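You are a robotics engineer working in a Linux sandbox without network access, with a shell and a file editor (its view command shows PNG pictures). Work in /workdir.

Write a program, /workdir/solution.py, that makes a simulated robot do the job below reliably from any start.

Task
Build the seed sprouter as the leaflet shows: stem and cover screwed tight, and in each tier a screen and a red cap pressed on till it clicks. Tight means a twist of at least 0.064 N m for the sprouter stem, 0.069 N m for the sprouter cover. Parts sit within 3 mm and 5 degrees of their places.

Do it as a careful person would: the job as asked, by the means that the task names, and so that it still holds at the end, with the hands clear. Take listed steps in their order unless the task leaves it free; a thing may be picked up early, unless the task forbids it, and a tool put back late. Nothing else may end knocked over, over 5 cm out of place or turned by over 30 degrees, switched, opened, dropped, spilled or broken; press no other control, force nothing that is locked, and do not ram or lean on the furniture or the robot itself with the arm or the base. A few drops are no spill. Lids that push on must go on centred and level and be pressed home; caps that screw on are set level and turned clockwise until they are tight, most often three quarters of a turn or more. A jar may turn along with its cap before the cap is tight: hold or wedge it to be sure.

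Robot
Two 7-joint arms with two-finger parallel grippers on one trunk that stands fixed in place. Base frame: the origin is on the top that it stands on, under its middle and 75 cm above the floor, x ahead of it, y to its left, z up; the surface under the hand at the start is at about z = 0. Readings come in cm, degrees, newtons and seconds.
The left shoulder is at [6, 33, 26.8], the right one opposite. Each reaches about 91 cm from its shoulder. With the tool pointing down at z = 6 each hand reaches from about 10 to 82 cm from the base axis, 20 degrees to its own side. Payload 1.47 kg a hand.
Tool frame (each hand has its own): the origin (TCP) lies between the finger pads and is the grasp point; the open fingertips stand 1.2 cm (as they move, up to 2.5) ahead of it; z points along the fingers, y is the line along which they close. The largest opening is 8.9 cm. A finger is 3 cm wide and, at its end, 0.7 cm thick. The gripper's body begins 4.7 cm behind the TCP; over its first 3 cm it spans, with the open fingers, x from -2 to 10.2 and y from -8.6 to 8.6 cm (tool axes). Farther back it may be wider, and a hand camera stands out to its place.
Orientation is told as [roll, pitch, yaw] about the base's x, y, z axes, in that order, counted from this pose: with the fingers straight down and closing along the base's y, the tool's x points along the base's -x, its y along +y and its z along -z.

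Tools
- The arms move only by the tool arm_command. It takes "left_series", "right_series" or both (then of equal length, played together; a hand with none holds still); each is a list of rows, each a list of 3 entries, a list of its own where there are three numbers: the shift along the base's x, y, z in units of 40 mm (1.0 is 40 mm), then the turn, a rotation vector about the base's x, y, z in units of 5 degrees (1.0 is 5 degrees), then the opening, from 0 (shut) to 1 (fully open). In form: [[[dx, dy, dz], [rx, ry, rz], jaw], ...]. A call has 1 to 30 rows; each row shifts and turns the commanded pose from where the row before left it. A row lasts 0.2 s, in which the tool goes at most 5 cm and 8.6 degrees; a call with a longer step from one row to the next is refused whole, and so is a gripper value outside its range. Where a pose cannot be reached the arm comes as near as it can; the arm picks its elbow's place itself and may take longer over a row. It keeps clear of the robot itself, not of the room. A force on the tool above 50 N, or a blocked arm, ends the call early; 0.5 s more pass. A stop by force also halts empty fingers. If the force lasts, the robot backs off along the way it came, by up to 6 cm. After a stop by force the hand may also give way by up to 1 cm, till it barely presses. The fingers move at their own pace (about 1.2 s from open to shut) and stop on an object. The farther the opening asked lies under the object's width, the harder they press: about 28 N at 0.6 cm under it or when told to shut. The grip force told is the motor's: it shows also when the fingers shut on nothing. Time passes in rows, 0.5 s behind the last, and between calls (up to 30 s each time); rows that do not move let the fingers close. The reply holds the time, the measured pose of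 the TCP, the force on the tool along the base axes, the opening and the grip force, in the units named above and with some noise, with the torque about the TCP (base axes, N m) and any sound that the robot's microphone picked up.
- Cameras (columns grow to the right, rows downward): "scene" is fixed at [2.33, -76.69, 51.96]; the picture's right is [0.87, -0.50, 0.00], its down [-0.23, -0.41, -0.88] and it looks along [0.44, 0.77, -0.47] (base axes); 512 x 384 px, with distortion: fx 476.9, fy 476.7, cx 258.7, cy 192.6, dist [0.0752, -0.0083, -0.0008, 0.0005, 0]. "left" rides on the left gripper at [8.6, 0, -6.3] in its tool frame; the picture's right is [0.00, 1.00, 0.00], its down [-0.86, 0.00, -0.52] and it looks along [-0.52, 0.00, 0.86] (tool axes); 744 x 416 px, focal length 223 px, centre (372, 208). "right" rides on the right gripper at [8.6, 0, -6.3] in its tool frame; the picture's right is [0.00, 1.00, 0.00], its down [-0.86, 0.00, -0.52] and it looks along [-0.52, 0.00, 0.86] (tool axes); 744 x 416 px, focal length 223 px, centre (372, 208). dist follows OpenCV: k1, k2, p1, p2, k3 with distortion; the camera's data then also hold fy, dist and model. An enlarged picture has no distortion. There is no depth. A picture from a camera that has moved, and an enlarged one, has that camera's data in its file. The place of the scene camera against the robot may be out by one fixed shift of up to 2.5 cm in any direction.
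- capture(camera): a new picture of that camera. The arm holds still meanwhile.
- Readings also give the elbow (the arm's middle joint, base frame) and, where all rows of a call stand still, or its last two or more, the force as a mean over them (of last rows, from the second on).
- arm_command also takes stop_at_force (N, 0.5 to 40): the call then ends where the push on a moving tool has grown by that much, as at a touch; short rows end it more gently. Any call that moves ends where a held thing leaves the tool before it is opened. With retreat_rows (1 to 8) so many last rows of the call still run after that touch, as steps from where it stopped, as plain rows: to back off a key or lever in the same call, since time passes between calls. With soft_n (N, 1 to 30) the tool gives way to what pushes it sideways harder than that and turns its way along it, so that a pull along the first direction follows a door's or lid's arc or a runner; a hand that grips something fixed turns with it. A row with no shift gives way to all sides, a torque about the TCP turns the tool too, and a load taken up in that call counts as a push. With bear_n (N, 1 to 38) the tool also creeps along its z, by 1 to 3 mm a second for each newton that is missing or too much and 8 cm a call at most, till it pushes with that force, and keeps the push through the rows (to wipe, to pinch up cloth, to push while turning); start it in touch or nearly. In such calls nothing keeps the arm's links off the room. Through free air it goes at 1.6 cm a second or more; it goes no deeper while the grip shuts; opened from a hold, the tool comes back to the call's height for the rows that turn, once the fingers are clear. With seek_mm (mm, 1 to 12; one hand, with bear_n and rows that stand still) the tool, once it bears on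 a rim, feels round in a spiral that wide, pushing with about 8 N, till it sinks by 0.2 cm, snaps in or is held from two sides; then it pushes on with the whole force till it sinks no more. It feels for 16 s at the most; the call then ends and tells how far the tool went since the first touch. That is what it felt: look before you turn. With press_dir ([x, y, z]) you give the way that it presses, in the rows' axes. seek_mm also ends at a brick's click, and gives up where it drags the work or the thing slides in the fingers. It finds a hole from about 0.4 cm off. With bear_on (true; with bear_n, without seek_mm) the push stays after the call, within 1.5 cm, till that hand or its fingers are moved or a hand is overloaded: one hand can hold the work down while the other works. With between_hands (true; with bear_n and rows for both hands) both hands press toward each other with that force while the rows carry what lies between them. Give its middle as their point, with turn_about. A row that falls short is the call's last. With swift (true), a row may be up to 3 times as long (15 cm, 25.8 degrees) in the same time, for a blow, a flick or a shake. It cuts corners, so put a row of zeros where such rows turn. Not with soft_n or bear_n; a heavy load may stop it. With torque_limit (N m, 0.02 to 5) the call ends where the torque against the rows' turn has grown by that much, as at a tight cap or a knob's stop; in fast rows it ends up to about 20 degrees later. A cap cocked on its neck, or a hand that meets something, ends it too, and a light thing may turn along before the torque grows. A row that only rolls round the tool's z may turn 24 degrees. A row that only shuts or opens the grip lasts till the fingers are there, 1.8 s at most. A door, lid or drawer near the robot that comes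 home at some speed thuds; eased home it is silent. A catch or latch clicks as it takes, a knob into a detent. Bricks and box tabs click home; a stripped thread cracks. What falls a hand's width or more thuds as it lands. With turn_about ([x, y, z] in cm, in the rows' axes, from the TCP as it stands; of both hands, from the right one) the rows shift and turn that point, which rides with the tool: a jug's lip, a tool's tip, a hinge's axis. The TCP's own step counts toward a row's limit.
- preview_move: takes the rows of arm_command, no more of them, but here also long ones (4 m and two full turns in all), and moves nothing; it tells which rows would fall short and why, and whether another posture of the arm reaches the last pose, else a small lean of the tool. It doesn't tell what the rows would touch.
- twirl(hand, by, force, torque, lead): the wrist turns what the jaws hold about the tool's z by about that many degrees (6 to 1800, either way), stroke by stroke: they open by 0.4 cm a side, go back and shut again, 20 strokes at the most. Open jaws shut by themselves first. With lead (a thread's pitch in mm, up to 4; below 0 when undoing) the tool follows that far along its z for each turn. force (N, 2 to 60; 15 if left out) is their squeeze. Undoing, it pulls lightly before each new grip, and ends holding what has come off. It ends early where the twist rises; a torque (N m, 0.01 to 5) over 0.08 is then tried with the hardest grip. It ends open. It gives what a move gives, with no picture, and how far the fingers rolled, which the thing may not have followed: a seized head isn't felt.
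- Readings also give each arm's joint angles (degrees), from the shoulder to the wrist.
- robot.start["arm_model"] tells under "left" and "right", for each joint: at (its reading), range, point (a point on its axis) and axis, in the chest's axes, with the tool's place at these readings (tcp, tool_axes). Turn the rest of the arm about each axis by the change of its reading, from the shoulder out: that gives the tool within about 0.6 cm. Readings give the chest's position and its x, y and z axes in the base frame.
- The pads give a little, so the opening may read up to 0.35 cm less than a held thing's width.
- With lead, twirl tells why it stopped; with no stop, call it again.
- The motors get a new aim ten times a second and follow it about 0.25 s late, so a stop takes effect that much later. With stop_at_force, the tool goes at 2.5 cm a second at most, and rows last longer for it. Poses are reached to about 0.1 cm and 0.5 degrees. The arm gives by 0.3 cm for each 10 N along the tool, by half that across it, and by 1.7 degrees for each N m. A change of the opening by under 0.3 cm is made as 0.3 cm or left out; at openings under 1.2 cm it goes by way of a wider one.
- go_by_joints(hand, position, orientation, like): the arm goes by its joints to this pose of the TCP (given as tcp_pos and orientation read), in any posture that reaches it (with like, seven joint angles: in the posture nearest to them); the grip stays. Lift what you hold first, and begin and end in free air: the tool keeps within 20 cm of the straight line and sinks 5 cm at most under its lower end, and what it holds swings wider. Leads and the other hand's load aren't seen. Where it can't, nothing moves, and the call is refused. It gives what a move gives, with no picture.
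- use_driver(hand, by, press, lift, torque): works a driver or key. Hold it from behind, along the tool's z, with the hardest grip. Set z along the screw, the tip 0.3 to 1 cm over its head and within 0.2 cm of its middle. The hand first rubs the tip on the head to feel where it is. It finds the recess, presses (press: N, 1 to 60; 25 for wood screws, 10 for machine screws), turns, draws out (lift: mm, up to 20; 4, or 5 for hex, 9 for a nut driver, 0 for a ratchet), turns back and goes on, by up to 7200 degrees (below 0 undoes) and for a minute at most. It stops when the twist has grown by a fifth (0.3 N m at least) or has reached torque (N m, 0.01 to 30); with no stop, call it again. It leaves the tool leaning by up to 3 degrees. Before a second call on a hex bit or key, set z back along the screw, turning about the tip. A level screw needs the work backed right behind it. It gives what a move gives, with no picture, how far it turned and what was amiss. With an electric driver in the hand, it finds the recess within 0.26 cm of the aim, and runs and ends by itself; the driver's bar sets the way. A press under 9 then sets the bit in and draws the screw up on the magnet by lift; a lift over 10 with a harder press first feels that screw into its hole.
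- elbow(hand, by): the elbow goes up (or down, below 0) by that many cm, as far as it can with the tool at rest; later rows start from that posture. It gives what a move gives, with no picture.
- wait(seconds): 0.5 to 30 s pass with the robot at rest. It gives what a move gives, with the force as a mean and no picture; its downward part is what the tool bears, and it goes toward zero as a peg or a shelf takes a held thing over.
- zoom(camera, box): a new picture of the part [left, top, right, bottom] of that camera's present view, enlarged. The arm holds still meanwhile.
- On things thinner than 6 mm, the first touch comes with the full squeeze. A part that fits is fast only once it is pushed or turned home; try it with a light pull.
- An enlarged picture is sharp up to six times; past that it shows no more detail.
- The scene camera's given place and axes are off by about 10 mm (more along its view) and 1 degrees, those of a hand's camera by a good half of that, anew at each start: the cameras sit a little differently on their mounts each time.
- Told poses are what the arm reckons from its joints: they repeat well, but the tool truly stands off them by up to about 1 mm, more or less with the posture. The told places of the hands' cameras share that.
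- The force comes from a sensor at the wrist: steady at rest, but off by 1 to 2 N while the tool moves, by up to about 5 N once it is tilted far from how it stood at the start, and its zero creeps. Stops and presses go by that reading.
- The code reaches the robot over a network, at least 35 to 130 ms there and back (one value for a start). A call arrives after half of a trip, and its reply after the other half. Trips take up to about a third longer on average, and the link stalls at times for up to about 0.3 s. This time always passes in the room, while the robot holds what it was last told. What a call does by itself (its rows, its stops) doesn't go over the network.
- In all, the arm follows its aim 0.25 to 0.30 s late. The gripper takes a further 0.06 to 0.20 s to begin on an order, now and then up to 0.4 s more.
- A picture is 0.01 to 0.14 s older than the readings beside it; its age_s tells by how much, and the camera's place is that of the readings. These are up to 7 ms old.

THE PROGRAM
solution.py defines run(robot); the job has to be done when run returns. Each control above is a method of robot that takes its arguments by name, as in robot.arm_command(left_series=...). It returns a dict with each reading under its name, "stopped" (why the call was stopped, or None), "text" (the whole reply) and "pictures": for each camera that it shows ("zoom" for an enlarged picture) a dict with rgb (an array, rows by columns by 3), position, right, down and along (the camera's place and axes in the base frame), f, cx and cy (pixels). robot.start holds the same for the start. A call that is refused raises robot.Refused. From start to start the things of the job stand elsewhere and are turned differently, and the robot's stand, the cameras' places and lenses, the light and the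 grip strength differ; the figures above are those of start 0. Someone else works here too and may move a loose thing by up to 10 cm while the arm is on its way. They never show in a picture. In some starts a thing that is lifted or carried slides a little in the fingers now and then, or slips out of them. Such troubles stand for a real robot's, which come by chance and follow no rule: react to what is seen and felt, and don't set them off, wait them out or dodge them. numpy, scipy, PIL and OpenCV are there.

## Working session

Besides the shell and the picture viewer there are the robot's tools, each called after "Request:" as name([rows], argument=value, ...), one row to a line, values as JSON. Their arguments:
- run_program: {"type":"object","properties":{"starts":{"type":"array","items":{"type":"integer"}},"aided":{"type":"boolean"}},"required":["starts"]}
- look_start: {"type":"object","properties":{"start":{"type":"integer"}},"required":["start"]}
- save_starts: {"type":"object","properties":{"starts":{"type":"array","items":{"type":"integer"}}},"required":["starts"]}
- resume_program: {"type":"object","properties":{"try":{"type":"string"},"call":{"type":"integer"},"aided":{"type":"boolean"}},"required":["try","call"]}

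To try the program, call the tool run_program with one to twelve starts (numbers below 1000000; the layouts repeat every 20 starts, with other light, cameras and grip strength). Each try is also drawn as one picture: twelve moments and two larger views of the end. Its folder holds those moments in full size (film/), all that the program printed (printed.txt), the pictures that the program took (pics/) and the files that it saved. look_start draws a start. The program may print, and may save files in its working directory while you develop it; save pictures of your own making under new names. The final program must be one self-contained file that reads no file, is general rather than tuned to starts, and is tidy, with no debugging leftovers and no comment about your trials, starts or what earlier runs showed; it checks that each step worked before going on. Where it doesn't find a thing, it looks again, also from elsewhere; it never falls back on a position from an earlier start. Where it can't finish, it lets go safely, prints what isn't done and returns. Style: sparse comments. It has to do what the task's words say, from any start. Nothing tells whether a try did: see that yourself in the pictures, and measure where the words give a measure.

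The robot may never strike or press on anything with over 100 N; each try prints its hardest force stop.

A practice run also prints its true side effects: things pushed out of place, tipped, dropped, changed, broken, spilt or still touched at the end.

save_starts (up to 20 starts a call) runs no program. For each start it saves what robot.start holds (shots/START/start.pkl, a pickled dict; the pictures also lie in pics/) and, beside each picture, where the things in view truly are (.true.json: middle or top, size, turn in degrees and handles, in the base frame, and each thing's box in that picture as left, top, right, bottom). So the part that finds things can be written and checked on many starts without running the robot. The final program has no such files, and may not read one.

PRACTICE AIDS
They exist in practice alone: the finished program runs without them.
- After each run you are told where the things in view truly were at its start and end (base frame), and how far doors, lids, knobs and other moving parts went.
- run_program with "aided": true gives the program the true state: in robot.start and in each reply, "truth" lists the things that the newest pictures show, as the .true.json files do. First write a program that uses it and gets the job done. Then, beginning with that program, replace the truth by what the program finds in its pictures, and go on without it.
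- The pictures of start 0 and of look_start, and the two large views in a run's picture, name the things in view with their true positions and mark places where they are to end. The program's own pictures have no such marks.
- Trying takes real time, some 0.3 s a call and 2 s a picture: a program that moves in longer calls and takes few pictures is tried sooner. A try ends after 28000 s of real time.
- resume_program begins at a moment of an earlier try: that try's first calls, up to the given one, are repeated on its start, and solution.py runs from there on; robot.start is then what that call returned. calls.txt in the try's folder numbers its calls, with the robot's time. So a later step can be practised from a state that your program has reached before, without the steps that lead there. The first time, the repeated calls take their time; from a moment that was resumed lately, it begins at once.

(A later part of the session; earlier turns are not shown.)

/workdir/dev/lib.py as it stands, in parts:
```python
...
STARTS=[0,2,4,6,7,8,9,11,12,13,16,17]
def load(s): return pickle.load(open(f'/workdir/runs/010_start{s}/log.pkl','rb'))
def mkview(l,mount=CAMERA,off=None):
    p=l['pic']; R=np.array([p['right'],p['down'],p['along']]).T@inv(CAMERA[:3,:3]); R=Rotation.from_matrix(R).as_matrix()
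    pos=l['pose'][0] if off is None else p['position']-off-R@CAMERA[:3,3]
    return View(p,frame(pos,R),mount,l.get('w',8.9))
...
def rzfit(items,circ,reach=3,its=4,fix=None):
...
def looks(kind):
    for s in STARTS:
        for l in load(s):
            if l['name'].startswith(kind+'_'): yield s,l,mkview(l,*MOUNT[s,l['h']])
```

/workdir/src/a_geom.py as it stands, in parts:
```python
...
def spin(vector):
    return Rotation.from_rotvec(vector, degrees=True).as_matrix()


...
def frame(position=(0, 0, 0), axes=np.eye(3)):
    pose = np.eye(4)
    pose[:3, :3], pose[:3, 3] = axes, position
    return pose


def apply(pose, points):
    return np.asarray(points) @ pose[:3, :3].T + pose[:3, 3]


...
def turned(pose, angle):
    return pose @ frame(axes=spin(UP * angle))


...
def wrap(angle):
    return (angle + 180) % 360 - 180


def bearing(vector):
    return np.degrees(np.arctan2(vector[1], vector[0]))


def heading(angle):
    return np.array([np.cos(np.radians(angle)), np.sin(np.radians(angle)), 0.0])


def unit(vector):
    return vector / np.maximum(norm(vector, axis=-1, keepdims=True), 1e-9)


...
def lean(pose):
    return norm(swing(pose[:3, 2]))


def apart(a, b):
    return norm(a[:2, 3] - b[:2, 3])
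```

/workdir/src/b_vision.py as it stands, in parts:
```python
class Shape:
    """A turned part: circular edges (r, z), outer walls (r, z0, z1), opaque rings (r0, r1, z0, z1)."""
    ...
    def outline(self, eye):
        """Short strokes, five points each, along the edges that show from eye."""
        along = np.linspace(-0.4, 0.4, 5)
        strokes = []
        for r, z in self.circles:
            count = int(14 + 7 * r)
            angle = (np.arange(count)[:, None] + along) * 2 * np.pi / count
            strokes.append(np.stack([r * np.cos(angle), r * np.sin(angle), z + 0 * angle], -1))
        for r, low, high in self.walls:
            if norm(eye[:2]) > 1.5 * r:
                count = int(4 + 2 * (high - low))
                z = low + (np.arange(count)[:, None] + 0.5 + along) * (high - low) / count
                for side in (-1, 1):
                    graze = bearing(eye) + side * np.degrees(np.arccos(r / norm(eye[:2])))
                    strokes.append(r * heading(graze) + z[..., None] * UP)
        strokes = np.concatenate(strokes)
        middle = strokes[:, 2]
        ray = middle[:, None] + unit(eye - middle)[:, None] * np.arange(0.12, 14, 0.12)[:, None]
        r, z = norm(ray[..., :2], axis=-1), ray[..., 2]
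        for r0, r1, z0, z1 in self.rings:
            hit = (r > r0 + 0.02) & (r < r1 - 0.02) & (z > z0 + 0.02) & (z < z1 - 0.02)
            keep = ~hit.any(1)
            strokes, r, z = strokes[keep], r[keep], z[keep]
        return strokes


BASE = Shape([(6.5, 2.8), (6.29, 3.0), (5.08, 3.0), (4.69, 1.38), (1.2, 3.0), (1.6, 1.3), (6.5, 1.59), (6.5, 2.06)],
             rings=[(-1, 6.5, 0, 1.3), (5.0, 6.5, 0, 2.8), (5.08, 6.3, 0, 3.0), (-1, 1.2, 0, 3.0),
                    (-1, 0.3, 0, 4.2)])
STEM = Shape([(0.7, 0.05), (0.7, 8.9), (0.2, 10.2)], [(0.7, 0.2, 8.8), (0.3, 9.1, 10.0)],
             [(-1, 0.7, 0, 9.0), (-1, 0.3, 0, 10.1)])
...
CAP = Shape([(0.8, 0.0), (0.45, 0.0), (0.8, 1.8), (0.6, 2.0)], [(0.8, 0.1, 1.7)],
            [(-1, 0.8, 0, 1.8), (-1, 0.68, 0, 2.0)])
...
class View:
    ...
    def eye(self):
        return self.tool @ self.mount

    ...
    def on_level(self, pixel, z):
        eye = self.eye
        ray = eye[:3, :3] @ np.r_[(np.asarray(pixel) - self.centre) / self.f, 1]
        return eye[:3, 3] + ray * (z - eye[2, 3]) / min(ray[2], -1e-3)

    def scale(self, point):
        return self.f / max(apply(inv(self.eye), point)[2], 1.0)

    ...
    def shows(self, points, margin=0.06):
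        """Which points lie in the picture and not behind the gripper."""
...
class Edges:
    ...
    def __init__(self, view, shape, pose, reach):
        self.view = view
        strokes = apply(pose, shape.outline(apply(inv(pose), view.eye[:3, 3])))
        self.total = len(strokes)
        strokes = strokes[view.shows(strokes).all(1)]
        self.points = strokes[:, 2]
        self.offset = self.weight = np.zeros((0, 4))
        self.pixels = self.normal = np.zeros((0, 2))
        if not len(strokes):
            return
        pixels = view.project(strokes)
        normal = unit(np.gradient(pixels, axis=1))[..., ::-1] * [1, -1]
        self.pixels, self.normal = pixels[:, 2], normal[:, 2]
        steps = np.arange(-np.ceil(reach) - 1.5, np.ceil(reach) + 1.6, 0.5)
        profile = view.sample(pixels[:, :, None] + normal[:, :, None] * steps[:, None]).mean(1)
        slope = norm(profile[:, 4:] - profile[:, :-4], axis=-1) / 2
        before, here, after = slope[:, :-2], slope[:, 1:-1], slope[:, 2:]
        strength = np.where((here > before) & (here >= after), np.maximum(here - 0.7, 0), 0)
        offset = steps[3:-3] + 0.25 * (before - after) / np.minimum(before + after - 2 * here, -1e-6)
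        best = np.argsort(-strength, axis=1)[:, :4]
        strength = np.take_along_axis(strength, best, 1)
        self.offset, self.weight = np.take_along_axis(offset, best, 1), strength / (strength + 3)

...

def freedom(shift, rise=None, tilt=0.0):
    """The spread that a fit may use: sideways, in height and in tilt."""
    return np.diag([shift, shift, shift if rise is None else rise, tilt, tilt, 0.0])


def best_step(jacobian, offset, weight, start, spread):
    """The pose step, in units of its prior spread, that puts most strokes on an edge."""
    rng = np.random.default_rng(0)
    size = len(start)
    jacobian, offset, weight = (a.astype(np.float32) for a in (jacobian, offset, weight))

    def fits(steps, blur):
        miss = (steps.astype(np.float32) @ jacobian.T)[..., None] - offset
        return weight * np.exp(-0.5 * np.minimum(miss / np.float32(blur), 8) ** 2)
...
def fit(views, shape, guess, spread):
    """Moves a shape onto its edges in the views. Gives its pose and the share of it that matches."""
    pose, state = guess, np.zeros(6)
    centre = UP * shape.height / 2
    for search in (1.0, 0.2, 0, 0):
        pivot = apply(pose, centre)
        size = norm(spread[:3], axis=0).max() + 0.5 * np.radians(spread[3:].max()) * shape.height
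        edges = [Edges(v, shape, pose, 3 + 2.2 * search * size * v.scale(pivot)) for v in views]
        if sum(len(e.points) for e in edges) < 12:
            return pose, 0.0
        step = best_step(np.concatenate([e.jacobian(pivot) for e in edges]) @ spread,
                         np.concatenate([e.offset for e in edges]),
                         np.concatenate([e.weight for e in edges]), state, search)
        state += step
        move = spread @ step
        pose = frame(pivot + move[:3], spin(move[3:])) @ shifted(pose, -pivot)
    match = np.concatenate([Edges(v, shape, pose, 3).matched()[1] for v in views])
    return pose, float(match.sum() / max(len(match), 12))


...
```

View /tmp/v/a.png

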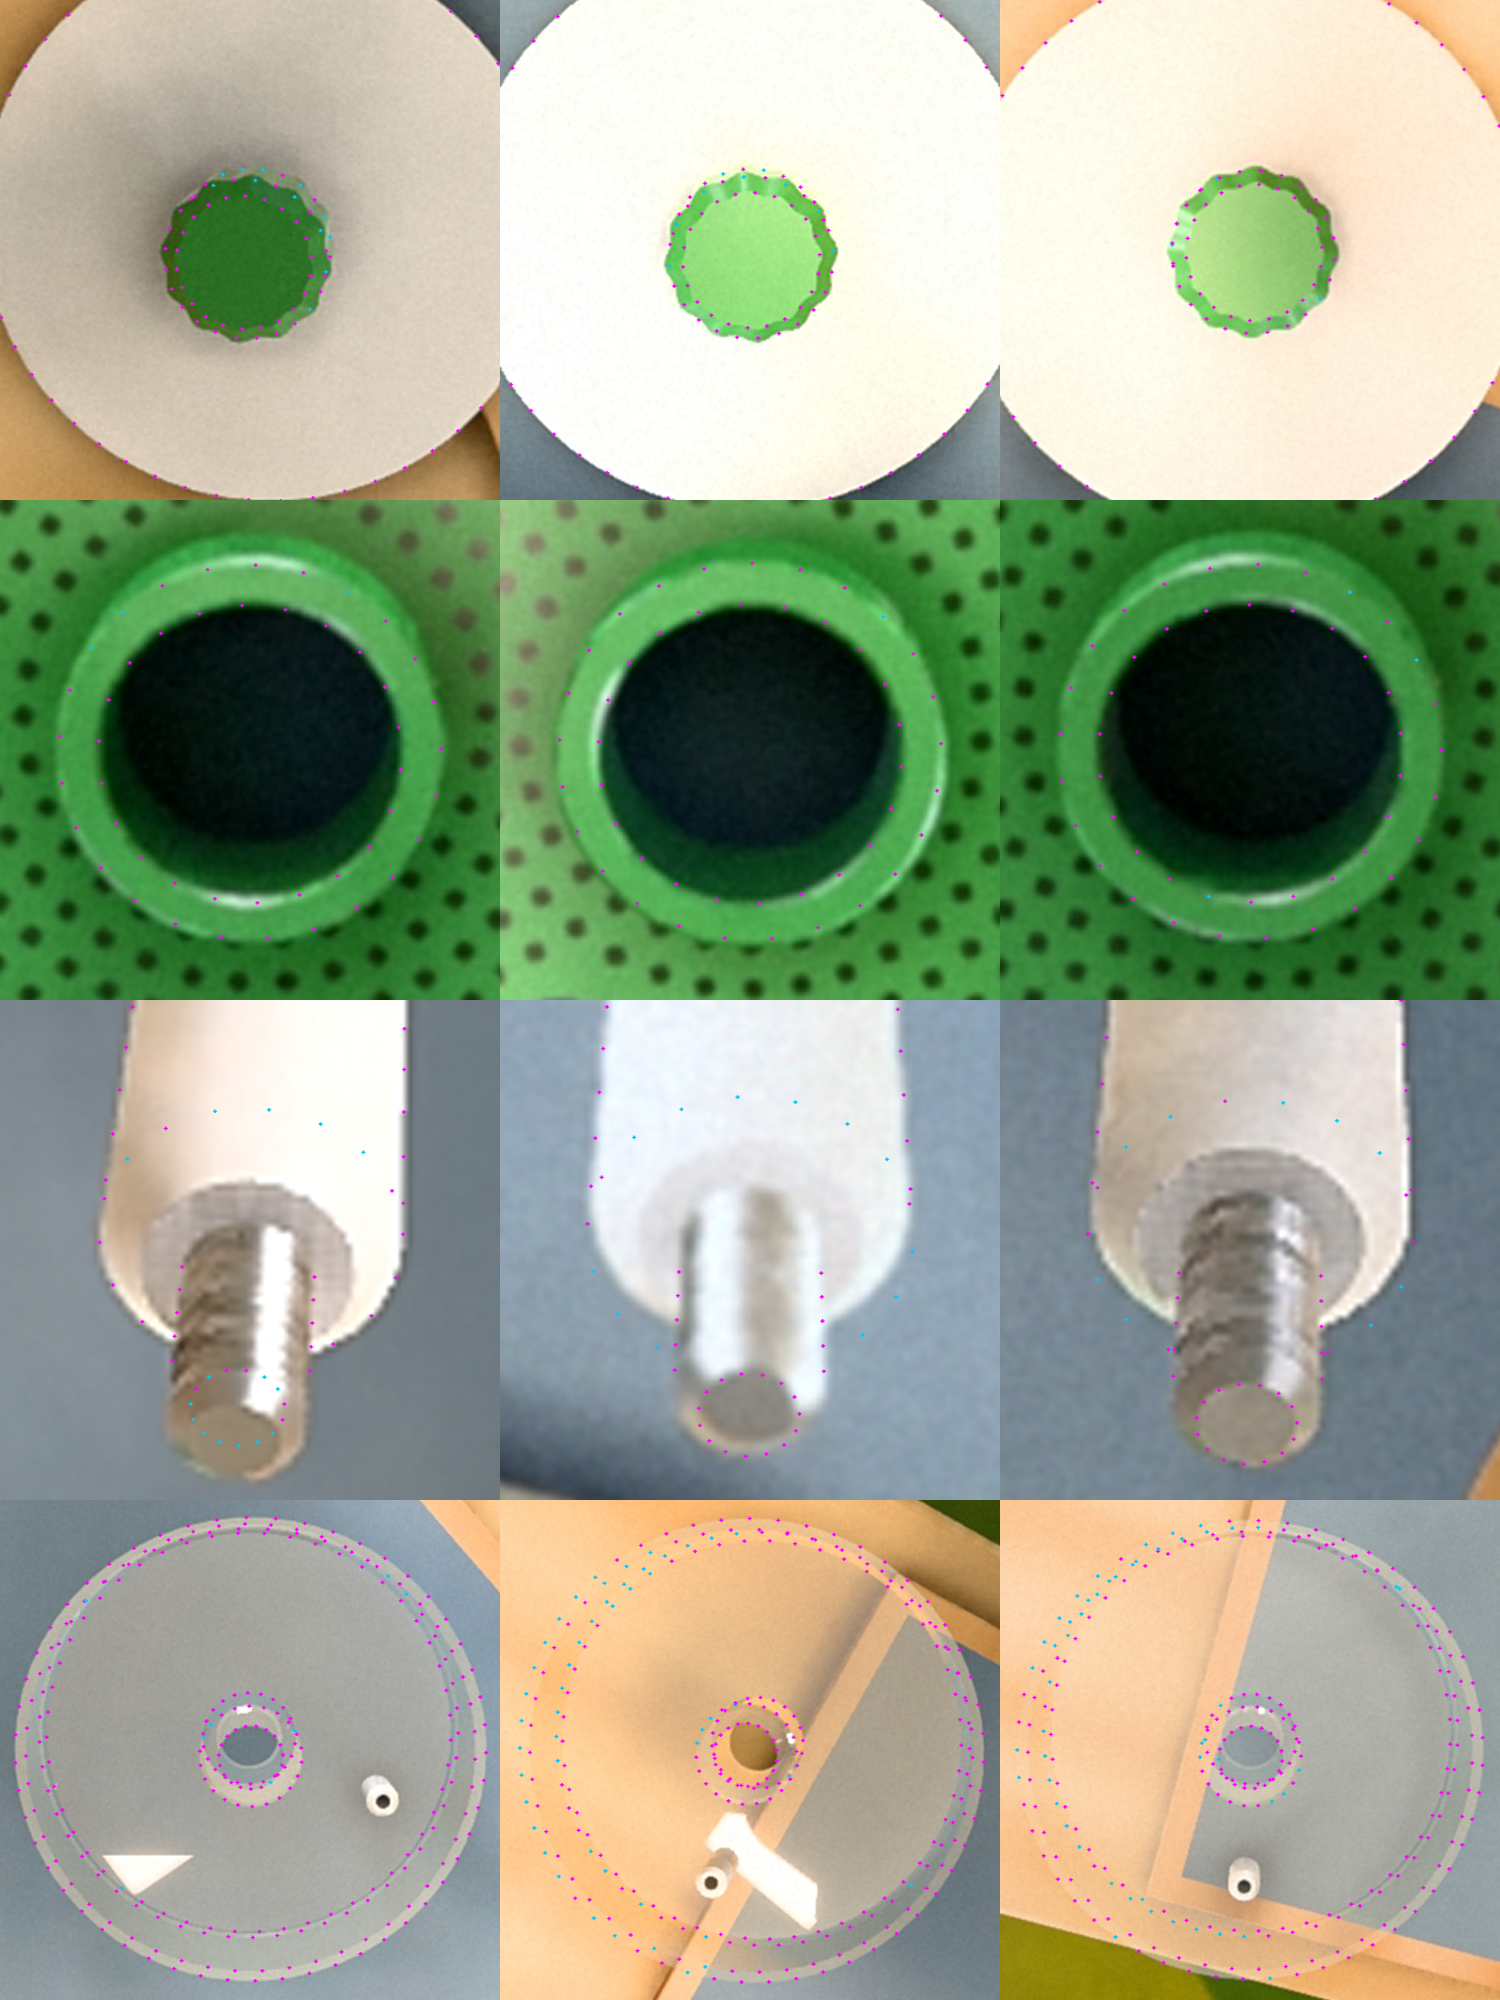

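```bash
cd /workdir && python3 - <<'EOF'
s=open('src/b_vision.py').read()
s=s.replace('Short strokes, five points each,','Short strokes, nine points each,').replace('np.linspace(-0.4, 0.4, 5)','np.linspace(-0.45, 0.45, 9)').replace('strokes[:, 2]','strokes[:, 4]').replace('pixels[:, 2], normal[:, 2]','pixels[:, 4], normal[:, 4]')
s=s.replace('np.maximum(here - 0.7, 0), 0)','np.maximum(here - grain, 0), 0)').replace('''        before, here, after =''','''        grain = min(2 * np.percentile(slope, 15), 0.8)
        before, here, after =''').replace('strength / (strength + 3)','strength / (strength + 2)')
i=s.index('STEM = '); j=s.index('CAP = ')
s=s[:i]+'''STEM = Shape([(0.7, 0.1), (0.7, 8.7), (0.5, 9.0), (0.3, 10.1), (0.2, 10.2)], [(0.7, 0.2, 8.6), (0.3, 9.1, 10.0)],
             [(-1, 0.7, 0, 8.7), (-1, 0.5, 0, 9.0), (-1, 0.3, 0, 10.1)])
TIER = Shape([(5.5, 3.0), (5.245, 3.0), (5.25, 0.28), (5.5, 0.1), (1.2, 2.84), (0.75, 3.0), (1.2, 0.3)])
SCREEN = Shape([(4.98, 0.3), (1.63, 2.17), (1.27, 2.18), (1.64, 0.3)],
               rings=[(1.27, 4.98, 0, 0.3), (1.27, 1.63, 0, 2.17)])
COVER = Shape([(5.6, 0.3), (1.48, 2.82), (1.2, 3.1), (1.48, 1.65)],
              rings=[(-1, 5.6, 0, 0.3), (-1, 1.48, 1.65, 2.82), (-1, 1.2, 0, 3.1)])
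'''+s[j:]
open('src/b_vision.py','w').write(s)
EOF
cat > /tmp/t2.py <<'EOF'
exec(open('/workdir/dev/lib.py').read())
rng=np.random.default_rng(1)
for kind,shape in (('tier',TIER),('screen',SCREEN),('cover',COVER),('stem',STEM)):
    items=[];E=[];t0=time.time()
    for s,l,v in looks(kind):
        t=l['t']; c=np.array(t['centre']); H=t['size'][2]
        g=frame(c-H/2*UP+rng.normal(size=3)*[.2,.2,.4*(kind!='stem')])
        p,q=fit([v],shape,g,freedom(.3,.5,5) if kind!='stem' else freedom(.3,.05,.5))
        e=apply(p,H/2*UP)-c; E.append(np.r_[e,lean(p)-t['tilt'],q])
        if abs(e).max()>.2 or abs(E[-1][3])>1.3: print(kind,s,l['name'],E[-1],t['tilt'])
        else: items.append((v,p,shape.rings))
    E=np.array(E); print(kind,len(E),'mean',E.mean(0),'sd',E.std(0),'minq',E[:,4].min(),(time.time()-t0)/len(E))
    if kind in('stem','screen'):
        for c in shape.circles: print('   ',c,rzfit(items,c))
import json
for s in range(20):
    T={}
    for f in glob.glob(f'shots/{s}/pics/*.true.json'):
        j=json.load(open(f))
        for t in (j if isinstance(j,list) else j.get('things',j)): 
            if 'size' in t: T[t['name'].split()[-1],tuple(t['centre'])]=t
    b=[k[1][0] for k in T if k[0]=='board'][0]
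    print(s,b,' '.join(f"{k[0][:2]}({k[1][0]-b:.0f},{k[1][1]:.0f})" for k in sorted(T) if k[0] in('tier','screen','cap','cover')))
EOF
python3 /tmp/t2.py
```

```text
tier 9 tier_left2 [ 0.107 -0.201  0.016  0.271  0.752] 0
tier 9 tier_left3 [0.334 0.013 0.02  0.533 0.626] 8
tier 36 mean [ 0.016 -0.014 -0.056  0.174  0.712] sd [0.075 0.055 0.047 0.159 0.076] minq 0.47387265361831743 0.1846397187974718
screen 36 mean [ 0.023 -0.008  0.022  0.201  0.872] sd [0.055 0.046 0.038 0.366 0.019] minq 0.8254392959852941 0.08476189110014173
    (4.98, 0.3) (4.98, 0.297, 'share', 0.91, 'n', 1728, 'rms', 0.1)
    (1.63, 2.17) (1.628, 2.174, 'share', 0.8, 'n', 900, 'rms', 0.48)
    (1.27, 2.18) (1.277, 2.171, 'share', 0.86, 'n', 792, 'rms', 0.42)
    (1.64, 0.3) (1.64, 0.339, 'share', 0.78, 'n', 395, 'rms', 0.38)
cover 9 cover_left1 [ 0.23  -0.02  -0.127  0.121  0.885] 9
cover 12 mean [ 0.03   0.    -0.039  0.137  0.835] sd [0.083 0.043 0.057 0.119 0.026] minq 0.7968694011208424 0.0928421417872111
stem 12 mean [ 0.026 -0.018  0.03   0.167  0.813] sd [0.052 0.041 0.027 0.172 0.024] minq 0.770895943686315 0.09168557325998943
    (0.7, 0.1) (0.709, 0.145, 'share', 0.92, 'n', 121, 'rms', 0.17)
    (0.7, 8.7) (0.714, 8.679, 'share', 0.57, 'n', 188, 'rms', 0.4)
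    (0.5, 9.0) (0.486, 8.958, 'share', 0.82, 'n', 163, 'rms', 0.31)
    (0.3, 10.1) (0.305, 10.09, 'share', 0.69, 'n', 192, 'rms', 0.55)
    (0.2, 10.2) (0.195, 10.207, 'share', 0.78, 'n', 180, 'rms', 0.44)
0 40.0 ca(-18,-30) ca(-16,-10) ca(10,-8) co(-8,16) sc(-18,-19) sc(2,-14) sc(8,-30) ti(-12,30) ti(8,16) ti(11,34)
1 40.0 ca(-19,-3) ca(-18,-24) ca(18,-29) co(-8,16) sc(-7,-18) sc(8,-28) sc(10,-15) ti(-12,30) ti(10,11) ti(14,26)
2 40.0 ca(-17,-30) ca(-16,2) ca(11,-7) co(-18,16) sc(-15,-17) sc(6,-16) sc(8,-28) ti(-7,30) ti(2,16) ti(7,32)
3 40.0 ca(-18,-12) ca(-10,-19) ca(-0,-9) co(-8,16) sc(-7,-28) sc(10,-29) sc(10,-10) ti(8,32) ti(9,9)
4 35.0 ca(-20,-18) ca(-20,3) ca(-5,-20) co(-8,16) sc(-13,-28) sc(8,-15) sc(8,-27) ti(-7,30) ti(7,34) ti(8,17)
5 40.0 ca(-19,-10) ca(-13,-15) ca(8,-3) co(-20,5) sc(-10,-31) sc(8,-15) sc(9,-30) ti(-9,25) ti(8,16) ti(9,33)
6 40.0 ca(-19,-6) ca(-16,-12) ca(14,-30) co(-21,19) sc(-16,-28) sc(5,-32) sc(9,-16) ti(-4,28) ti(8,16) ti(13,33)
7 40.0 ca(-14,1) ca(-12,-18) ca(5,-0) co(-15,18) sc(-17,-26) sc(8,-28) sc(10,-15) ti(-16,33) ti(0,34) ti(8,16)
8 35.0 ca(-14,-5) ca(-11,-15) ca(-4,-27) co(-15,14) sc(-14,-26) sc(4,-14) sc(5,-30) ti(-12,32) ti(8,16) ti(10,34)
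9 40.0 ca(-20,-2) ca(-19,4) ca(15,-4) co(-16,15) sc(-7,-31) sc(6,-16) sc(8,-28) ti(-16,32) ti(7,17) ti(13,33)
10 40.0 ca(-15,-22) ca(-15,-1) ca(-4,-12) co(-8,16) sc(-9,-30) sc(8,-28) sc(8,-15) ti(-7,30) ti(7,18) ti(14,35)
11 40.0 ca(-17,-3) ca(-14,-12) ca(-2,-15) co(-7,14) sc(-11,-28) sc(9,-8) sc(10,-28) ti(-15,31) ti(3,31) ti(8,16)
12 40.0 ca(-18,-1) ca(-15,-26) ca(-1,-15) co(-17,15) sc(-13,-16) sc(8,-28) sc(8,-15) ti(-11,33) ti(5,17) ti(16,32)
13 40.0 ca(-20,-30) ca(-19,-5) ca(13,-8) co(-8,16) sc(-19,-15) sc(5,-30) sc(8,-15) ti(-13,31) ti(8,16) ti(10,33)
14 40.0 ca(-19,-2) ca(-19,-11) ca(-1,-20) co(-8,16) sc(-14,-29) sc(6,-32) sc(8,-15) ti(-8,32) ti(8,16) ti(8,30)
15 40.0 ca(-15,-2) ca(-10,-24) ca(15,-24) co(-15,17) sc(-14,-32) sc(4,-28) sc(10,-16) ti(-11,32) ti(4,31) ti(6,15)
16 40.0 ca(-18,-12) ca(-9,-25) ca(6,-1) co(-10,14) sc(-23,-23) sc(8,-15) sc(11,-27) ti(-11,32) ti(4,18) ti(15,34)
17 40.0 ca(-18,-22) ca(-8,-22) ca(1,-11) co(-19,16) sc(-19,-3) sc(8,-32) sc(10,-10) ti(-6,32) ti(9,15) ti(14,33)
18 40.0 ca(-16,-30) ca(-14,-15) ca(-0,-11) co(-20,7) sc(-7,-28) sc(8,-28) sc(8,-15) ti(-4,34) ti(8,16) ti(12,34)
19 40.0 ca(-18,-24) ca(-8,-15) ca(-3,-9) co(-8,16) sc(-7,-28) sc(5,-31) sc(9,-8) ti(-14,28) ti(8,16) ti(8,30)
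```

```bash
cd /workdir && python3 - <<'EOF'
s=open('src/b_vision.py').read()
s=s.replace("STEM = Shape([(0.7, 0.1), (0.7, 8.7), (0.5, 9.0), (0.3, 10.1), (0.2, 10.2)], [(0.7, 0.2, 8.6), (0.3, 9.1, 10.0)],","STEM = Shape([(0.7, 0.13), (0.7, 8.72), (0.49, 9.0), (0.3, 10.1), (0.2, 10.2)], [(0.7, 0.2, 8.6), (0.3, 9.1, 10.0)],")
i=s.index('def freedom'); j=s.index('def best_step')
s=s[:i]+'''def freedom(shift, turn=(0, 0, 0), axes=np.eye(3)):
    """The spread that a fit may use: shifts along these axes and turns about them."""
    return np.kron(np.eye(2), axes) * np.r_[shift, turn]


'''+s[j:]
s=s.replace("size = norm(spread[:3], axis=0).max() + 0.5 * np.radians(spread[3:].max()) * shape.height","size = norm(spread[:3], axis=0).max() + 0.5 * np.radians(norm(spread[3:], axis=0).max()) * shape.height")
open('src/b_vision.py','w').write(s)
EOF
cat > src/c_find.py <<'EOF'
SHAPES = {"base": BASE, "stem": STEM, "tier": TIER, "screen": SCREEN, "cap": CAP, "cover": COVER}
BOARD_TOP, BOARD_TRIM = 0.9, 0.8
SPIGOT_RADIUS, SPIGOT_TOP = 3.6, 1.6
CELL = 0.125
AREA = np.stack(np.meshgrid(np.arange(8, 66, CELL), np.arange(-44, 44, CELL), [0.0], indexing="ij"), -1)[:, :, 0]


def redness(rgb):
    r, g, b = np.moveaxis(rgb, -1, 0)
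    return (r - g - np.abs(g - b)) / (r + 20)


def greenness(rgb):
    return (rgb[..., 1] - rgb[..., ::2].max(-1)) / (rgb[..., 1] + 20)


def whiteness(rgb):
    return rgb.min(-1) / 255


def circle(r, z, count=24):
    angle = np.arange(count) * 2 * np.pi / count
    return np.c_[r * np.cos(angle), r * np.sin(angle), np.full(count, z)]


def top_view(view, z):
    """The work area at one height, seen from straight above, and where it shows."""
    shown = view.shows(AREA[::4, ::4] + z * UP, 0.2).astype(np.uint8)
    shown = cv2.resize(cv2.erode(shown, np.ones((3, 3))), AREA.shape[1::-1], interpolation=cv2.INTER_NEAREST)
    return view.colours(AREA + z * UP), shown > 0


def peaks(score, floor, count):
    top = (score >= cv2.dilate(score, np.ones((17, 17)))) & (score > floor)
    return AREA[top][np.argsort(-score[top])[:count]]


class Board:
    """The blue board's rectangle, and the zone behind it where the leaflet leans."""

    def __init__(self, views):
        blue, shown = 0, 1e-3
        for view in views:
            rgb, seen = top_view(view, BOARD_TOP)
            blue = blue + seen * (rgb[..., 2] > 0.85 * rgb[..., :2].max(-1)) * (rgb[..., 0] < rgb[..., 1])
            shown = shown + seen
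        blue = blue / shown
        rows = self.longest(blue.mean(1) > 0.3 * blue.mean(1).max())
        columns = self.longest(blue[rows[0]:rows[1] + 1].mean(0) > 0.1)
        self.low = AREA[rows[0], columns[0], :2] - BOARD_TRIM
        self.high = AREA[rows[1], columns[1], :2] + BOARD_TRIM

    @staticmethod
    def longest(flags):
        ends = np.flatnonzero(np.diff(np.r_[0, flags, 0])).reshape(-1, 2)
        return ends[np.diff(ends).argmax()] - [0, 1] if len(ends) else (0, 0)

    def outside(self, points):
        return np.maximum(self.low - points[..., :2], points[..., :2] - self.high).max(-1)

    def level(self, point):
        return BOARD_TOP * (self.outside(point) < 0)

    def before_leaflet(self, points):
        ahead = (self.high[0] + 2.5 - points[..., 0]) * 0.92 + 0.39 * points[..., 2]
        return np.maximum(np.maximum(ahead, np.abs(points[..., 1]) - 27), points[..., 2] - 28)

    def resting(self, point, radius):
        """Poses that a disc may lie in here: flat, or tipped over the board's near or far edge."""
        poses = [frame(point * [1, 1, 0] + self.level(point) * UP)]
        for over, way in ((self.low[0] - point[0], -1), (point[0] - self.high[0], 1)):
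            if -0.7 < over < radius:
                angle = np.arctan2(BOARD_TOP, radius + over)
                poses.append(frame([point[0], point[1], radius * np.sin(angle)], spin([0, way * np.degrees(angle), 0])))
        return poses


def ring_scores(view, z, radii):
    """How well a circular edge of each radius fits round each spot of the work area."""
    rgb, shown = top_view(view, z)
    gx, gy = (cv2.Sobel(rgb, cv2.CV_32F, *order) / 8 for order in ((0, 1), (1, 0)))
    power = (gx ** 2 + gy ** 2).sum(-1)
    damp = shown / (power + 4 * np.median(power) + 0.1)
    cosine, sine = (gx ** 2 - gy ** 2).sum(-1) * damp, 2 * (gx * gy).sum(-1) * damp
    offsets = np.arange(-7, 7.01, CELL)
    plane = offsets[:, None] + 1j * offsets
    for radius in radii:
        ring = np.exp(-0.5 * ((np.abs(plane) - radius) / 0.13) ** 2)
        ring = ring / ring.sum() * np.exp(2j * np.angle(plane))
        yield (cv2.filter2D(cosine.astype(np.float32), -1, ring.real, borderType=cv2.BORDER_CONSTANT)
               + cv2.filter2D(sine.astype(np.float32), -1, ring.imag, borderType=cv2.BORDER_CONSTANT))


def looks_like(view, kind, pose):
    """Whether the colours at this pose are those of the kind of part."""
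    def colours(r, z):
        points = apply(pose, circle(r, z))
        return view.colours(points)[view.shows(points)]

    plate, outer = colours(3.8, 0.4), colours(5.7, 3.0)
    if len(plate) < 10:
        return False
    green = np.mean(greenness(plate) > 0.08)
    if kind == "screen":
        return green > 0.6
    if kind == "base":
        return len(outer) > 8 and np.mean((outer[:, 0] > outer[:, 2]) & (whiteness(outer) > 0.4)) > 0.6
    knob = colours(0.6, 3.1)
    knob = len(knob) > 0 and np.median(greenness(knob)) > 0.08
    return green < 0.3 and knob == (kind == "cover")


def best_fit(views, shape, guesses, spread):
    return max((fit(views, shape, guess, spread) for guess in guesses), key=lambda found: found[1])


def find_discs(view, board, kinds):
    screen, cover, floor = ring_scores(view, 0.9, (4.98, 5.6, 5.35))
    base, rim = ring_scores(view, 3.7, (6.5, 5.37))
    scores = {"base": base, "screen": screen, "cover": cover,
              "tier": (rim + cv2.dilate(floor, np.ones((5, 5)))) / 2}
    for kind in kinds:
        for spot in peaks(scores[kind], 0.12, 6):
            guesses = board.resting(spot, SHAPES[kind].radius)
            if board.before_leaflet(spot) > 1 and looks_like(view, kind, guesses[0]):
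                pose, match = best_fit([view], SHAPES[kind], guesses, freedom((0.35, 0.35, 0.3), (1.5, 1.5, 0)))
                yield kind, pose, match


def lying(middle, direction, shape):
    """The pose of a rod that lies with its upper end toward this bearing."""
    return frame(middle, spin(UP * direction) @ spin([0, 90, 0])) @ frame(-UP * shape.height / 2)


def middle_of(pose, shape):
    return apply(pose, UP * shape.height / 2)


def red_spots(view, z):
    """Middles of red patches of about a cap's size, taken to lie at this height."""
    mask = cv2.morphologyEx((redness(view.smooth) > 0.33).astype(np.uint8), cv2.MORPH_CLOSE, np.ones((3, 3)))
    _, _, stats, middles = cv2.connectedComponentsWithStats(mask)
    for area, pixel in zip(stats[1:, cv2.CC_STAT_AREA], middles[1:]):
        spot = view.on_level(pixel, z)
        if 1.2 < area / view.scale(spot) ** 2 < 6.5:
            yield pixel


def find_caps(view, board):
    for pixel in red_spots(view, 1.2):
        spot = view.on_level(pixel, 0.8 + board.level(view.on_level(pixel, 1.2)))
        if board.before_leaflet(spot) > 0.5 and AREA[0, 0, 0] < spot[0] < AREA[-1, 0, 0] and abs(spot[1]) < 42:
            yield "cap", lying(spot, 0, CAP), float(redness(view.colours(spot + circle(0.4, 0))).mean())


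def bar_score(white, direction, length):
    """How much whiter a bar of the stem's width is than the ground on either side of it."""
    offsets = np.arange(-5, 5.01, CELL)
    plane = (offsets[:, None] + 1j * offsets) * np.exp(-1j * np.radians(direction))
    means = []
    for side in (0, -1.3, 1.3):
        strip = ((np.abs(plane.real) < length / 2) & (np.abs(plane.imag - side) < 0.3)).astype(np.float32)
        means.append(cv2.filter2D(white, -1, strip / strip.sum()))
    return means[0] - np.maximum(means[1], means[2])


def find_standing_stem(view, board):
    spots = AREA[::2, ::2]
    across = np.cross(unit((spots - view.eye[:3, 3]) * [1, 1, 0]), UP)
    score = 0
    for z in np.arange(1.5, 9.6, 1.0):
        middle, left, right = (whiteness(view.colours(spots + z * UP + side * across)) for side in (0, -1.15, 1.15))
        score = score + np.clip(middle - np.maximum(left, right), -0.1, 0.15) / 9
    score = score * view.shows(spots) * view.shows(spots + 10 * UP) * (board.before_leaflet(spots) > 1)
    score = cv2.resize(score.astype(np.float32), AREA.shape[1::-1])
    for spot in peaks(score, 0.03, 3):
        guess = frame(spot + board.level(spot) * UP)
        yield ("stem",) + fit([view], STEM, guess, freedom((0.3, 0.3, 0.1), (0.3, 0.3, 0)))


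def find_lying_stem(view, board):
    rgb, shown = top_view(view, 1.3)
    directions = np.arange(0, 180, 7.5)
    scores = np.array([bar_score(whiteness(rgb), direction, 8.5) for direction in directions])
    for spot in peaks(scores.max(0) * shown * (board.before_leaflet(AREA) > 0), 0.06, 3):
        row, column = np.round((spot - AREA[0, 0])[:2] / CELL).astype(int)
        direction = directions[scores[:, row, column].argmax()]
        guesses = [lying(spot + 0.6 * heading(way) + (board.level(spot) + 0.7) * UP, way, STEM)
                   for way in (direction, direction + 180)]
        yield ("stem",) + best_fit([view], STEM, guesses, freedom((0.5, 0.5, 0.3), (2, 2, 3)))


def spigot_score(view, tops):
    """High where a small white ring with a dark bore lies."""
    bore, ring = (view.colours(tops[:, None] + circle(r, 0, 12)).mean(-1) for r in (0.09, 0.27))
    return (np.sort(ring, 1)[:, :8].mean(1) - bore.mean(1)) / (ring.mean(1) + 30) * view.shows(tops)


def hole_score(view, middles):
    """High where a round gap lies in the green plate."""
    inner, outer = (view.colours(middles[:, None] + circle(r, 0, 16)) for r in (0.42, 0.64))
    step = np.clip(greenness(outer) - greenness(inner), -0.1, 0.4)
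    return step.mean(1) * (np.median(greenness(inner), axis=1) < 0.15) * view.shows(middles)


def find_mark(view, kind, pose, within=180):
    """Turns a tier's or screen's pose so that its x points to the spigot or hole. None if unseen."""
    angles = np.arange(-within, within, 0.5)
    ring = SPIGOT_RADIUS * np.array([heading(angle) for angle in angles])
    scorer, z, floor = (spigot_score, SPIGOT_TOP, 0.15) if kind == "tier" else (hole_score, 0.3, 0.1)
    score = scorer(view, apply(pose, ring + z * UP))
    if score.max() < floor:
        return None
    best = angles[score.argmax()]
    weight = np.maximum(score - 0.6 * score.max(), 0) * (np.abs(wrap(angles - best)) < 8)
    return turned(pose, best + np.average(wrap(angles - best), weights=weight))


EOF
cat > /tmp/t2.py <<'EOF'
exec(open('/workdir/dev/lib.py').read())
good={};bad={};tt=0
for s in STARTS:
    L=load(s); T=L[-1]['T']
    V=[mkview(l,*MOUNT[s,l['h']]) for l in L if l['name'].startswith('surv')]
    t0=time.time(); B=Board(V); F=[]
    for v in V: F+=list(find_discs(v,B,('base','screen','cover','tier')))+list(find_caps(v,B))+list(find_standing_stem(v,B))
    tt=time.time()-t0
    best={}
    for kind,p,m in F:
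        c=middle_of(p,SHAPES[kind]); d=[(norm(c[:2]-t['centre'][:2]),i) for i,t in enumerate(T) if t['name'].endswith(kind)]
        e,i=min(d)
        if e<.7: good.setdefault(kind,[]).append((m,e)); best[i]=max(best.get(i,0),m)
        else: bad.setdefault(kind,[]).append(m); 
        if e>=.7 and m>.4: print('   false',kind,c.round(1),round(m,2),round(e,1))
    print(s,B.low,B.high,round(tt,1),[(t['name'].split()[-1],t['centre'],round(best.get(i,0),2)) for i,t in enumerate(T) if t['name'].split()[-1] in SHAPES and best.get(i,0)<.6])
for k in good: g=np.array(good[k]); print(k,len(g),np.percentile(g[:,0],[0,10,50]),'err',np.percentile(g[:,1],[50,100]),'bad',np.sort(bad.get(k,[0]))[-6:],len(bad.get(k,[])))
EOF
python3 /tmp/t2.py
```

```text
   false tier [34.9 -0.9  2.4] 0.43 20.7
   false base [  7.2 -32.9   1.5] 0.42 43.1
   false base [ 20.6 -18.5   1.7] 0.43 23.4
   false tier [35.   0.9  2.5] 0.47 19.3
   false tier [34.2 -1.   2.4] 0.41 21.2
   false stem [40.  -3.2  6. ] 0.51 10.0
   false stem [40.  -3.2  6. ] 0.51 10.0
   false stem [40.  -3.2  6. ] 0.51 10.1
0 [ 25.2   -37.925] [54.925 37.925] 7.2 [('stem', [49.5, 0.0, 6.0], 0), ('cap', [22.4, -30.2, 0.8], 0.55), ('cap', [23.9, -10.0, 0.8], 0.57)]
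   false base [ 7.3 32.9  1.5] 0.43 43.0
   false tier [34.9 -1.   2.4] 0.45 17.8
   false stem [30.7  3.9  6. ] 0.47 19.2
   false stem [30.7  3.8  6. ] 0.47 19.2
   false stem [30.7  3.8  6. ] 0.47 19.2
   false tier [34.9  0.7  2.4] 0.44 16.2
   false stem [30.8 -4.1  6. ] 0.41 19.1
   false stem [30.8 -4.1  6. ] 0.41 19.1
   false stem [30.8 -4.1  6. ] 0.41 19.1
2 [ 25.2   -37.925] [54.8 37.8] 8.6 [('stem', [49.5, 0.0, 6.0], 0), ('cap', [23.2, -29.9, 0.8], 0.53), ('cap', [23.6, 1.7, 0.8], 0.54), ('cap', [50.8, -6.8, 1.7], 0.59)]
   false base [ 7.4 32.8  1.7] 0.4 39.8
   false stem [29.4 26.   6. ] 0.44 30.1
   false stem [35.9  0.7  6. ] 0.46 8.6
   false stem [35.9  0.7  6. ] 0.46 8.6
   false stem [35.9  0.6  6. ] 0.46 8.6
   false base [  7.1 -33.    1.6] 0.41 40.2
   false stem [ 43.3 -29.5   6. ] 0.66 29.5
4 [ 20.325 -37.925] [49.925 37.8  ] 6.9 [('cap', [15.0, 3.3, 0.8], 0.53), ('cap', [15.0, -17.7, 0.8], 0.59), ('cap', [30.3, -19.6, 1.7], 0.57)]
   false base [ 7.1 32.9  1.4] 0.44 43.1
   false stem [31.7 27.9  6. ] 0.46 33.1
   false tier [34.8 -1.1  2.3] 0.42 20.9
   false stem [39.8  3.   6. ] 0.44 10.1
   false stem [39.8  3.1  6. ] 0.45 10.2
   false stem [39.8  3.1  6. ] 0.44 10.2
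6 [ 25.2   -37.925] [54.8 37.8] 8.5 [('stem', [49.5, 0.0, 6.0], 0), ('cap', [21.0, -6.0, 0.8], 0.54), ('cap', [23.7, -11.5, 0.8], 0.54)]
   false tier [34.9  1.   2.4] 0.43 19.3
   false tier [34.6 -1.2  3.1] 0.41 21.1
7 [ 25.325 -37.925] [54.8 37.8] 7.2 [('tier', [23.5, 32.6, 2.2], 0.49), ('stem', [49.5, 0.0, 6.0], 0), ('cap', [26.2, 0.6, 1.7], 0.51), ('cap', [28.0, -17.6, 1.7], 0.49), ('cap', [44.7, -0.2, 1.7], 0.58)]
   false base [  7.1 -32.9   1.6] 0.42 40.1
   false tier [29.4  0.9  2.4] 0.4 19.6
   false stem [35.7 -0.1  6. ] 0.46 8.8
   false stem [35.7 -0.1  6. ] 0.46 8.8
   false stem [35.7 -0.5  6. ] 0.44 8.8
8 [ 20.2 -37.8] [49.675 37.8  ] 6.9 [('cap', [23.8, -15.4, 1.7], 0.53), ('cap', [20.7, -5.0, 1.7], 0.58), ('cap', [30.5, -26.8, 1.7], 0.49)]
   false base [ 7.3 33.   1.6] 0.42 43.1
   false stem [14.7 37.8  5.1] 0.43 51.4
   false tier [35.  -1.1  2.2] 0.41 21.6
   false stem [ 32.4 -32.6   6. ] 0.6 36.8
   false tier [35.1  1.   2.2] 0.41 19.8
   false tier [34.4 -1.2  3.2] 0.4 22.0
9 [ 25.2   -37.925] [54.8   37.925] 7.8 [('tier', [23.8, 32.4, 2.2], 0.58), ('stem', [49.5, 0.0, 6.0], 0), ('cap', [21.3, 3.9, 0.8], 0.53), ('cap', [19.7, -1.5, 0.8], 0.52), ('cap', [54.7, -3.5, 1.7], 0.58)]
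   false base [ 7.3 32.9  1.6] 0.42 43.0
   false stem [ 32.1 -28.4   6. ] 0.68 33.3
   false tier [34.9  0.9  2.5] 0.45 19.3
11 [ 25.2 -37.8] [54.8 37.8] 8.3 [('tier', [24.8, 30.7, 2.4], 0.53), ('stem', [49.5, 0.0, 6.0], 0), ('cap', [23.0, -3.4, 0.8], 0.48), ('cap', [26.4, -12.1, 1.7], 0.52), ('cap', [37.5, -15.1, 1.7], 0.55)]
   false base [ 7.2 33.   1.4] 0.42 43.1
   false tier [57.3 32.6  2.8] 0.41 1.4
   false stem [30.1 28.8  6. ] 0.44 34.7
   false stem [16.1 37.7  5.1] 0.41 50.4
   false tier [34.8 -0.8  2.4] 0.46 21.0
   false base [  7.1 -32.9   1.4] 0.46 43.1
   false tier [34.9  1.   2.5] 0.46 19.4
   false stem [39.4 -3.7  6. ] 0.46 10.7
   false stem [39.4 -3.8  6. ] 0.46 10.8
   false stem [39.9 -3.   6. ] 0.52 10.1
12 [ 25.2 -37.8] [54.8   37.925] 8.6 [('stem', [49.5, 0.0, 6.0], 0), ('cap', [25.4, -26.1, 1.7], 0.53), ('cap', [22.2, -1.2, 0.8], 0.52), ('cap', [38.7, -15.2, 1.7], 0.54)]
   false stem [30.6 27.5  6. ] 0.6 33.4
   false stem [30.7 27.6  6. ] 0.59 33.4
   false stem [30.6 27.6  6. ] 0.6 33.4
   false tier [34.8 -0.9  2.3] 0.44 20.7
   false stem [39.6  3.6  6. ] 0.47 10.5
   false stem [39.6  3.6  6. ] 0.47 10.5
   false stem [39.6  3.6  6. ] 0.47 10.5
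   false base [  7.2 -33.    1.4] 0.4 43.1
   false tier [35.   0.8  1.6] 0.43 19.3
   false stem [39.6 -3.7  6. ] 0.43 10.6
   false stem [39.7 -3.5  6. ] 0.41 10.4
   false stem [40. -3.  6.] 0.46 10.0
13 [ 25.2 -37.8] [54.8 37.8] 6.3 [('stem', [49.5, 0.0, 6.0], 0), ('cap', [20.0, -30.1, 0.8], 0.6), ('cap', [21.3, -5.1, 0.8], 0.57), ('cap', [53.1, -7.5, 1.7], 0.6)]
   false stem [30.8 28.5  6. ] 0.53 34.1
   false tier [35.   1.1  2.2] 0.43 19.2
   false stem [39.6 -3.5  6. ] 0.42 10.5
   false stem [39.9 -3.   6. ] 0.41 10.1
   false stem [39.8 -3.2  6. ] 0.41 10.2
16 [ 25.2   -37.675] [54.675 37.8  ] 8.3 [('tier', [55.3, 34.4, 2.4], 0.52), ('stem', [49.5, 0.0, 6.0], 0), ('cap', [21.6, -12.1, 0.8], 0.53), ('cap', [31.0, -24.9, 1.7], 0.55)]
   false stem [35.1 35.   6. ] 0.42 37.8
   false tier [34.8 -1.1  2.3] 0.42 21.9
   false stem [39.6  3.4  6. ] 0.46 10.4
   false stem [39.7  3.2  6. ] 0.47 10.3
   false stem [39.7  3.2  6. ] 0.47 10.3
   false base [  7.3 -32.9   1.6] 0.42 43.0
   false tier [35.   1.   2.3] 0.43 20.3
   false stem [39.8 -3.3  6. ] 0.46 10.2
   false stem [40. -3.  6.] 0.46 10.0
   false stem [39.8 -3.3  6. ] 0.45 10.2
17 [ 25.325 -37.8  ] [54.8   37.675] 8.6 [('tier', [34.3, 32.1, 2.4], 0.59), ('stem', [49.5, 0.0, 6.0], 0), ('cap', [32.3, -22.5, 1.7], 0.54), ('cap', [21.5, -22.2, 0.8], 0.54), ('cap', [41.4, -10.6, 1.7], 0.59)]
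cover 24 [0.791 0.824 0.839] err [0.104 0.206] bad [0] 0
tier 49 [0.488 0.598 0.708] err [0.067 0.2  ] bad [0.442 0.451 0.454 0.462 0.463 0.468] 90
base 24 [0.656 0.668 0.706] err [0.062 0.151] bad [0.422 0.422 0.427 0.435 0.437 0.458] 73
cap 69 [0.467 0.481 0.532] err [0.079 0.635] bad [0] 0
screen 64 [0.804 0.843 0.89 ] err [0.077 0.288] bad [0] 0
stem 6 [0.671 0.726 0.801] err [0.153 0.49 ] bad [0.589 0.597 0.597 0.603 0.665 0.685] 138
```

```bash
cd /workdir && python3 - <<'EOF'
s=open('src/c_find.py').read()
i=s.index('def find_standing_stem'); j=s.index('def find_lying_stem')
s=s[:i]+'''def find_standing_stem(views, board):
    spots = AREA[::2, ::2]
    scores = []
    for view in views:
        across = np.cross(unit((spots - view.eye[:3, 3]) * [1, 1, 0]), UP)
        score = 0
        for z in np.arange(1.5, 9.6, 1.0):
            middle, left, right = (whiteness(view.colours(spots + z * UP + s * across)) for s in (0, -1.15, 1.15))
            score = score + np.clip(middle - np.maximum(left, right), -0.1, 0.15) / 9
        scores.append(np.where(view.shows(spots) & view.shows(spots + 10 * UP), score, 1))
    score = np.min(scores, axis=0) * ((np.array(scores) < 1).sum(0) > 1) * (board.before_leaflet(spots) > 1)
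    score = cv2.GaussianBlur(cv2.resize(score.astype(np.float32), AREA.shape[1::-1]), (0, 0), 1)
    for spot in peaks(score, 0.02, 4):
        guess = frame(spot + board.level(spot) * UP)
        fits = [fit([view], STEM, guess, freedom((0.25, 0.25, 0.1), (0.3, 0.3, 0)))
                for view in views if view.shows(np.array([spot, spot + 10 * UP])).all()]
        if fits:
            yield "stem", max(fits, key=lambda found: found[1])[0], np.mean([match for _, match in fits])


'''+s[j:]
s=s.replace("if board.before_leaflet(spot) > 0.5 and AREA[0, 0, 0] < spot[0] < AREA[-1, 0, 0] and abs(spot[1]) < 42:","if on_table(spot, board) and view.shows(spot + circle(1.2, 0)).all():")
s=s.replace("if board.before_leaflet(spot) > 1 and looks_like","if on_table(spot, board) and looks_like")
s=s.replace('''def ring_scores''','''def on_table(spot, board):
    return board.before_leaflet(spot) > 0.5 and 11 < spot[0] < 65 and abs(spot[1]) < 42


def ring_scores''')
s=s.replace('''def spigot_score''','''def find_parts(views, board):
    """The poses of all parts that the views show, by kind, the surest first."""
    found = list(find_standing_stem(views, board))
    for view in views:
        found += list(find_discs(view, board)) + list(find_caps(view, board))
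    parts = {kind: [] for kind in SHAPES}
    discs = []
    for kind, pose, match in sorted(found, key=lambda item: (item[0] == "stem", -item[2])):
        if kind == "cap":
            new = all(apart(pose, other) > 1.2 for other in parts[kind])
        else:
            new = match > (0.55 if kind == "stem" else 0.33) and all(apart(pose, other) > 5 for other in discs)
            discs += [pose] * new
        if new:
            parts[kind].append(pose)
    return parts


def spigot_score''')
s=s.replace('def find_discs(view, board, kinds):','def find_discs(view, board):').replace('''    for kind in kinds:
        for spot in peaks(scores[kind], 0.12, 6):''','''    for kind, score in scores.items():
        for spot in peaks(score, 0.12, 6):''')
open('src/c_find.py','w').write(s)
EOF
cat > /tmp/t2.py <<'EOF'
exec(open('/workdir/dev/lib.py').read())
for s in STARTS:
    L=load(s); T=L[-1]['T']
    V=[mkview(l,*MOUNT[s,l['h']]) for l in L if l['name'].startswith('surv')]
    t0=time.time(); B=Board(V); P=find_parts(V,B); tt=time.time()-t0
    print(s,round(tt,1),{k:[round(min(norm(middle_of(p,SHAPES[k])[:2]-t['centre'][:2]) for t in T if t['name'].endswith(k)),1) for p in v] for k,v in P.items()},[round(m,2) for _,_,m in find_standing_stem(V,B)])
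for kind in ('tier','screen'):
    E=[]
    for s,l,v in looks(kind):
        t=l['t']; c=np.array(t['centre']); H=t['size'][2]
        p,q=fit([v],SHAPES[kind],frame(c-H/2*UP),freedom((.3,.3,.5),(5,5,0)))
        ring=SPIGOT_RADIUS*np.array([heading(a) for a in np.arange(0,360,.5)])
        sc=(spigot_score if kind=='tier' else hole_score)(v,apply(p,ring+UP*(1.6 if kind=='tier' else .3)))
        sc=np.roll(sc,-sc.argmax())
        m=find_mark(v,kind,p); E.append([wrap(bearing(m[:3,0])-(t['yaw']-90)),sc[0],sc[30:-30].max()])
    E=np.array(E); print(kind,E.mean(0),E.std(0),E.min(0),E.max(0))
EOF
python3 /tmp/t2.py 2>&1 | sed 's/np.float64//g; s/[()]//g'
```

```text
Traceback most recent call last:
  File "/tmp/t2.py", line 5, in <module>
    t0=time.time; B=BoardV; P=find_partsV,B; tt=time.time-t0
                                  ~~~~~~~~~~^^^^^
  File "<string>", line 527, in find_parts
TypeError: can't multiply sequence by non-int of type 'numpy.bool'
```

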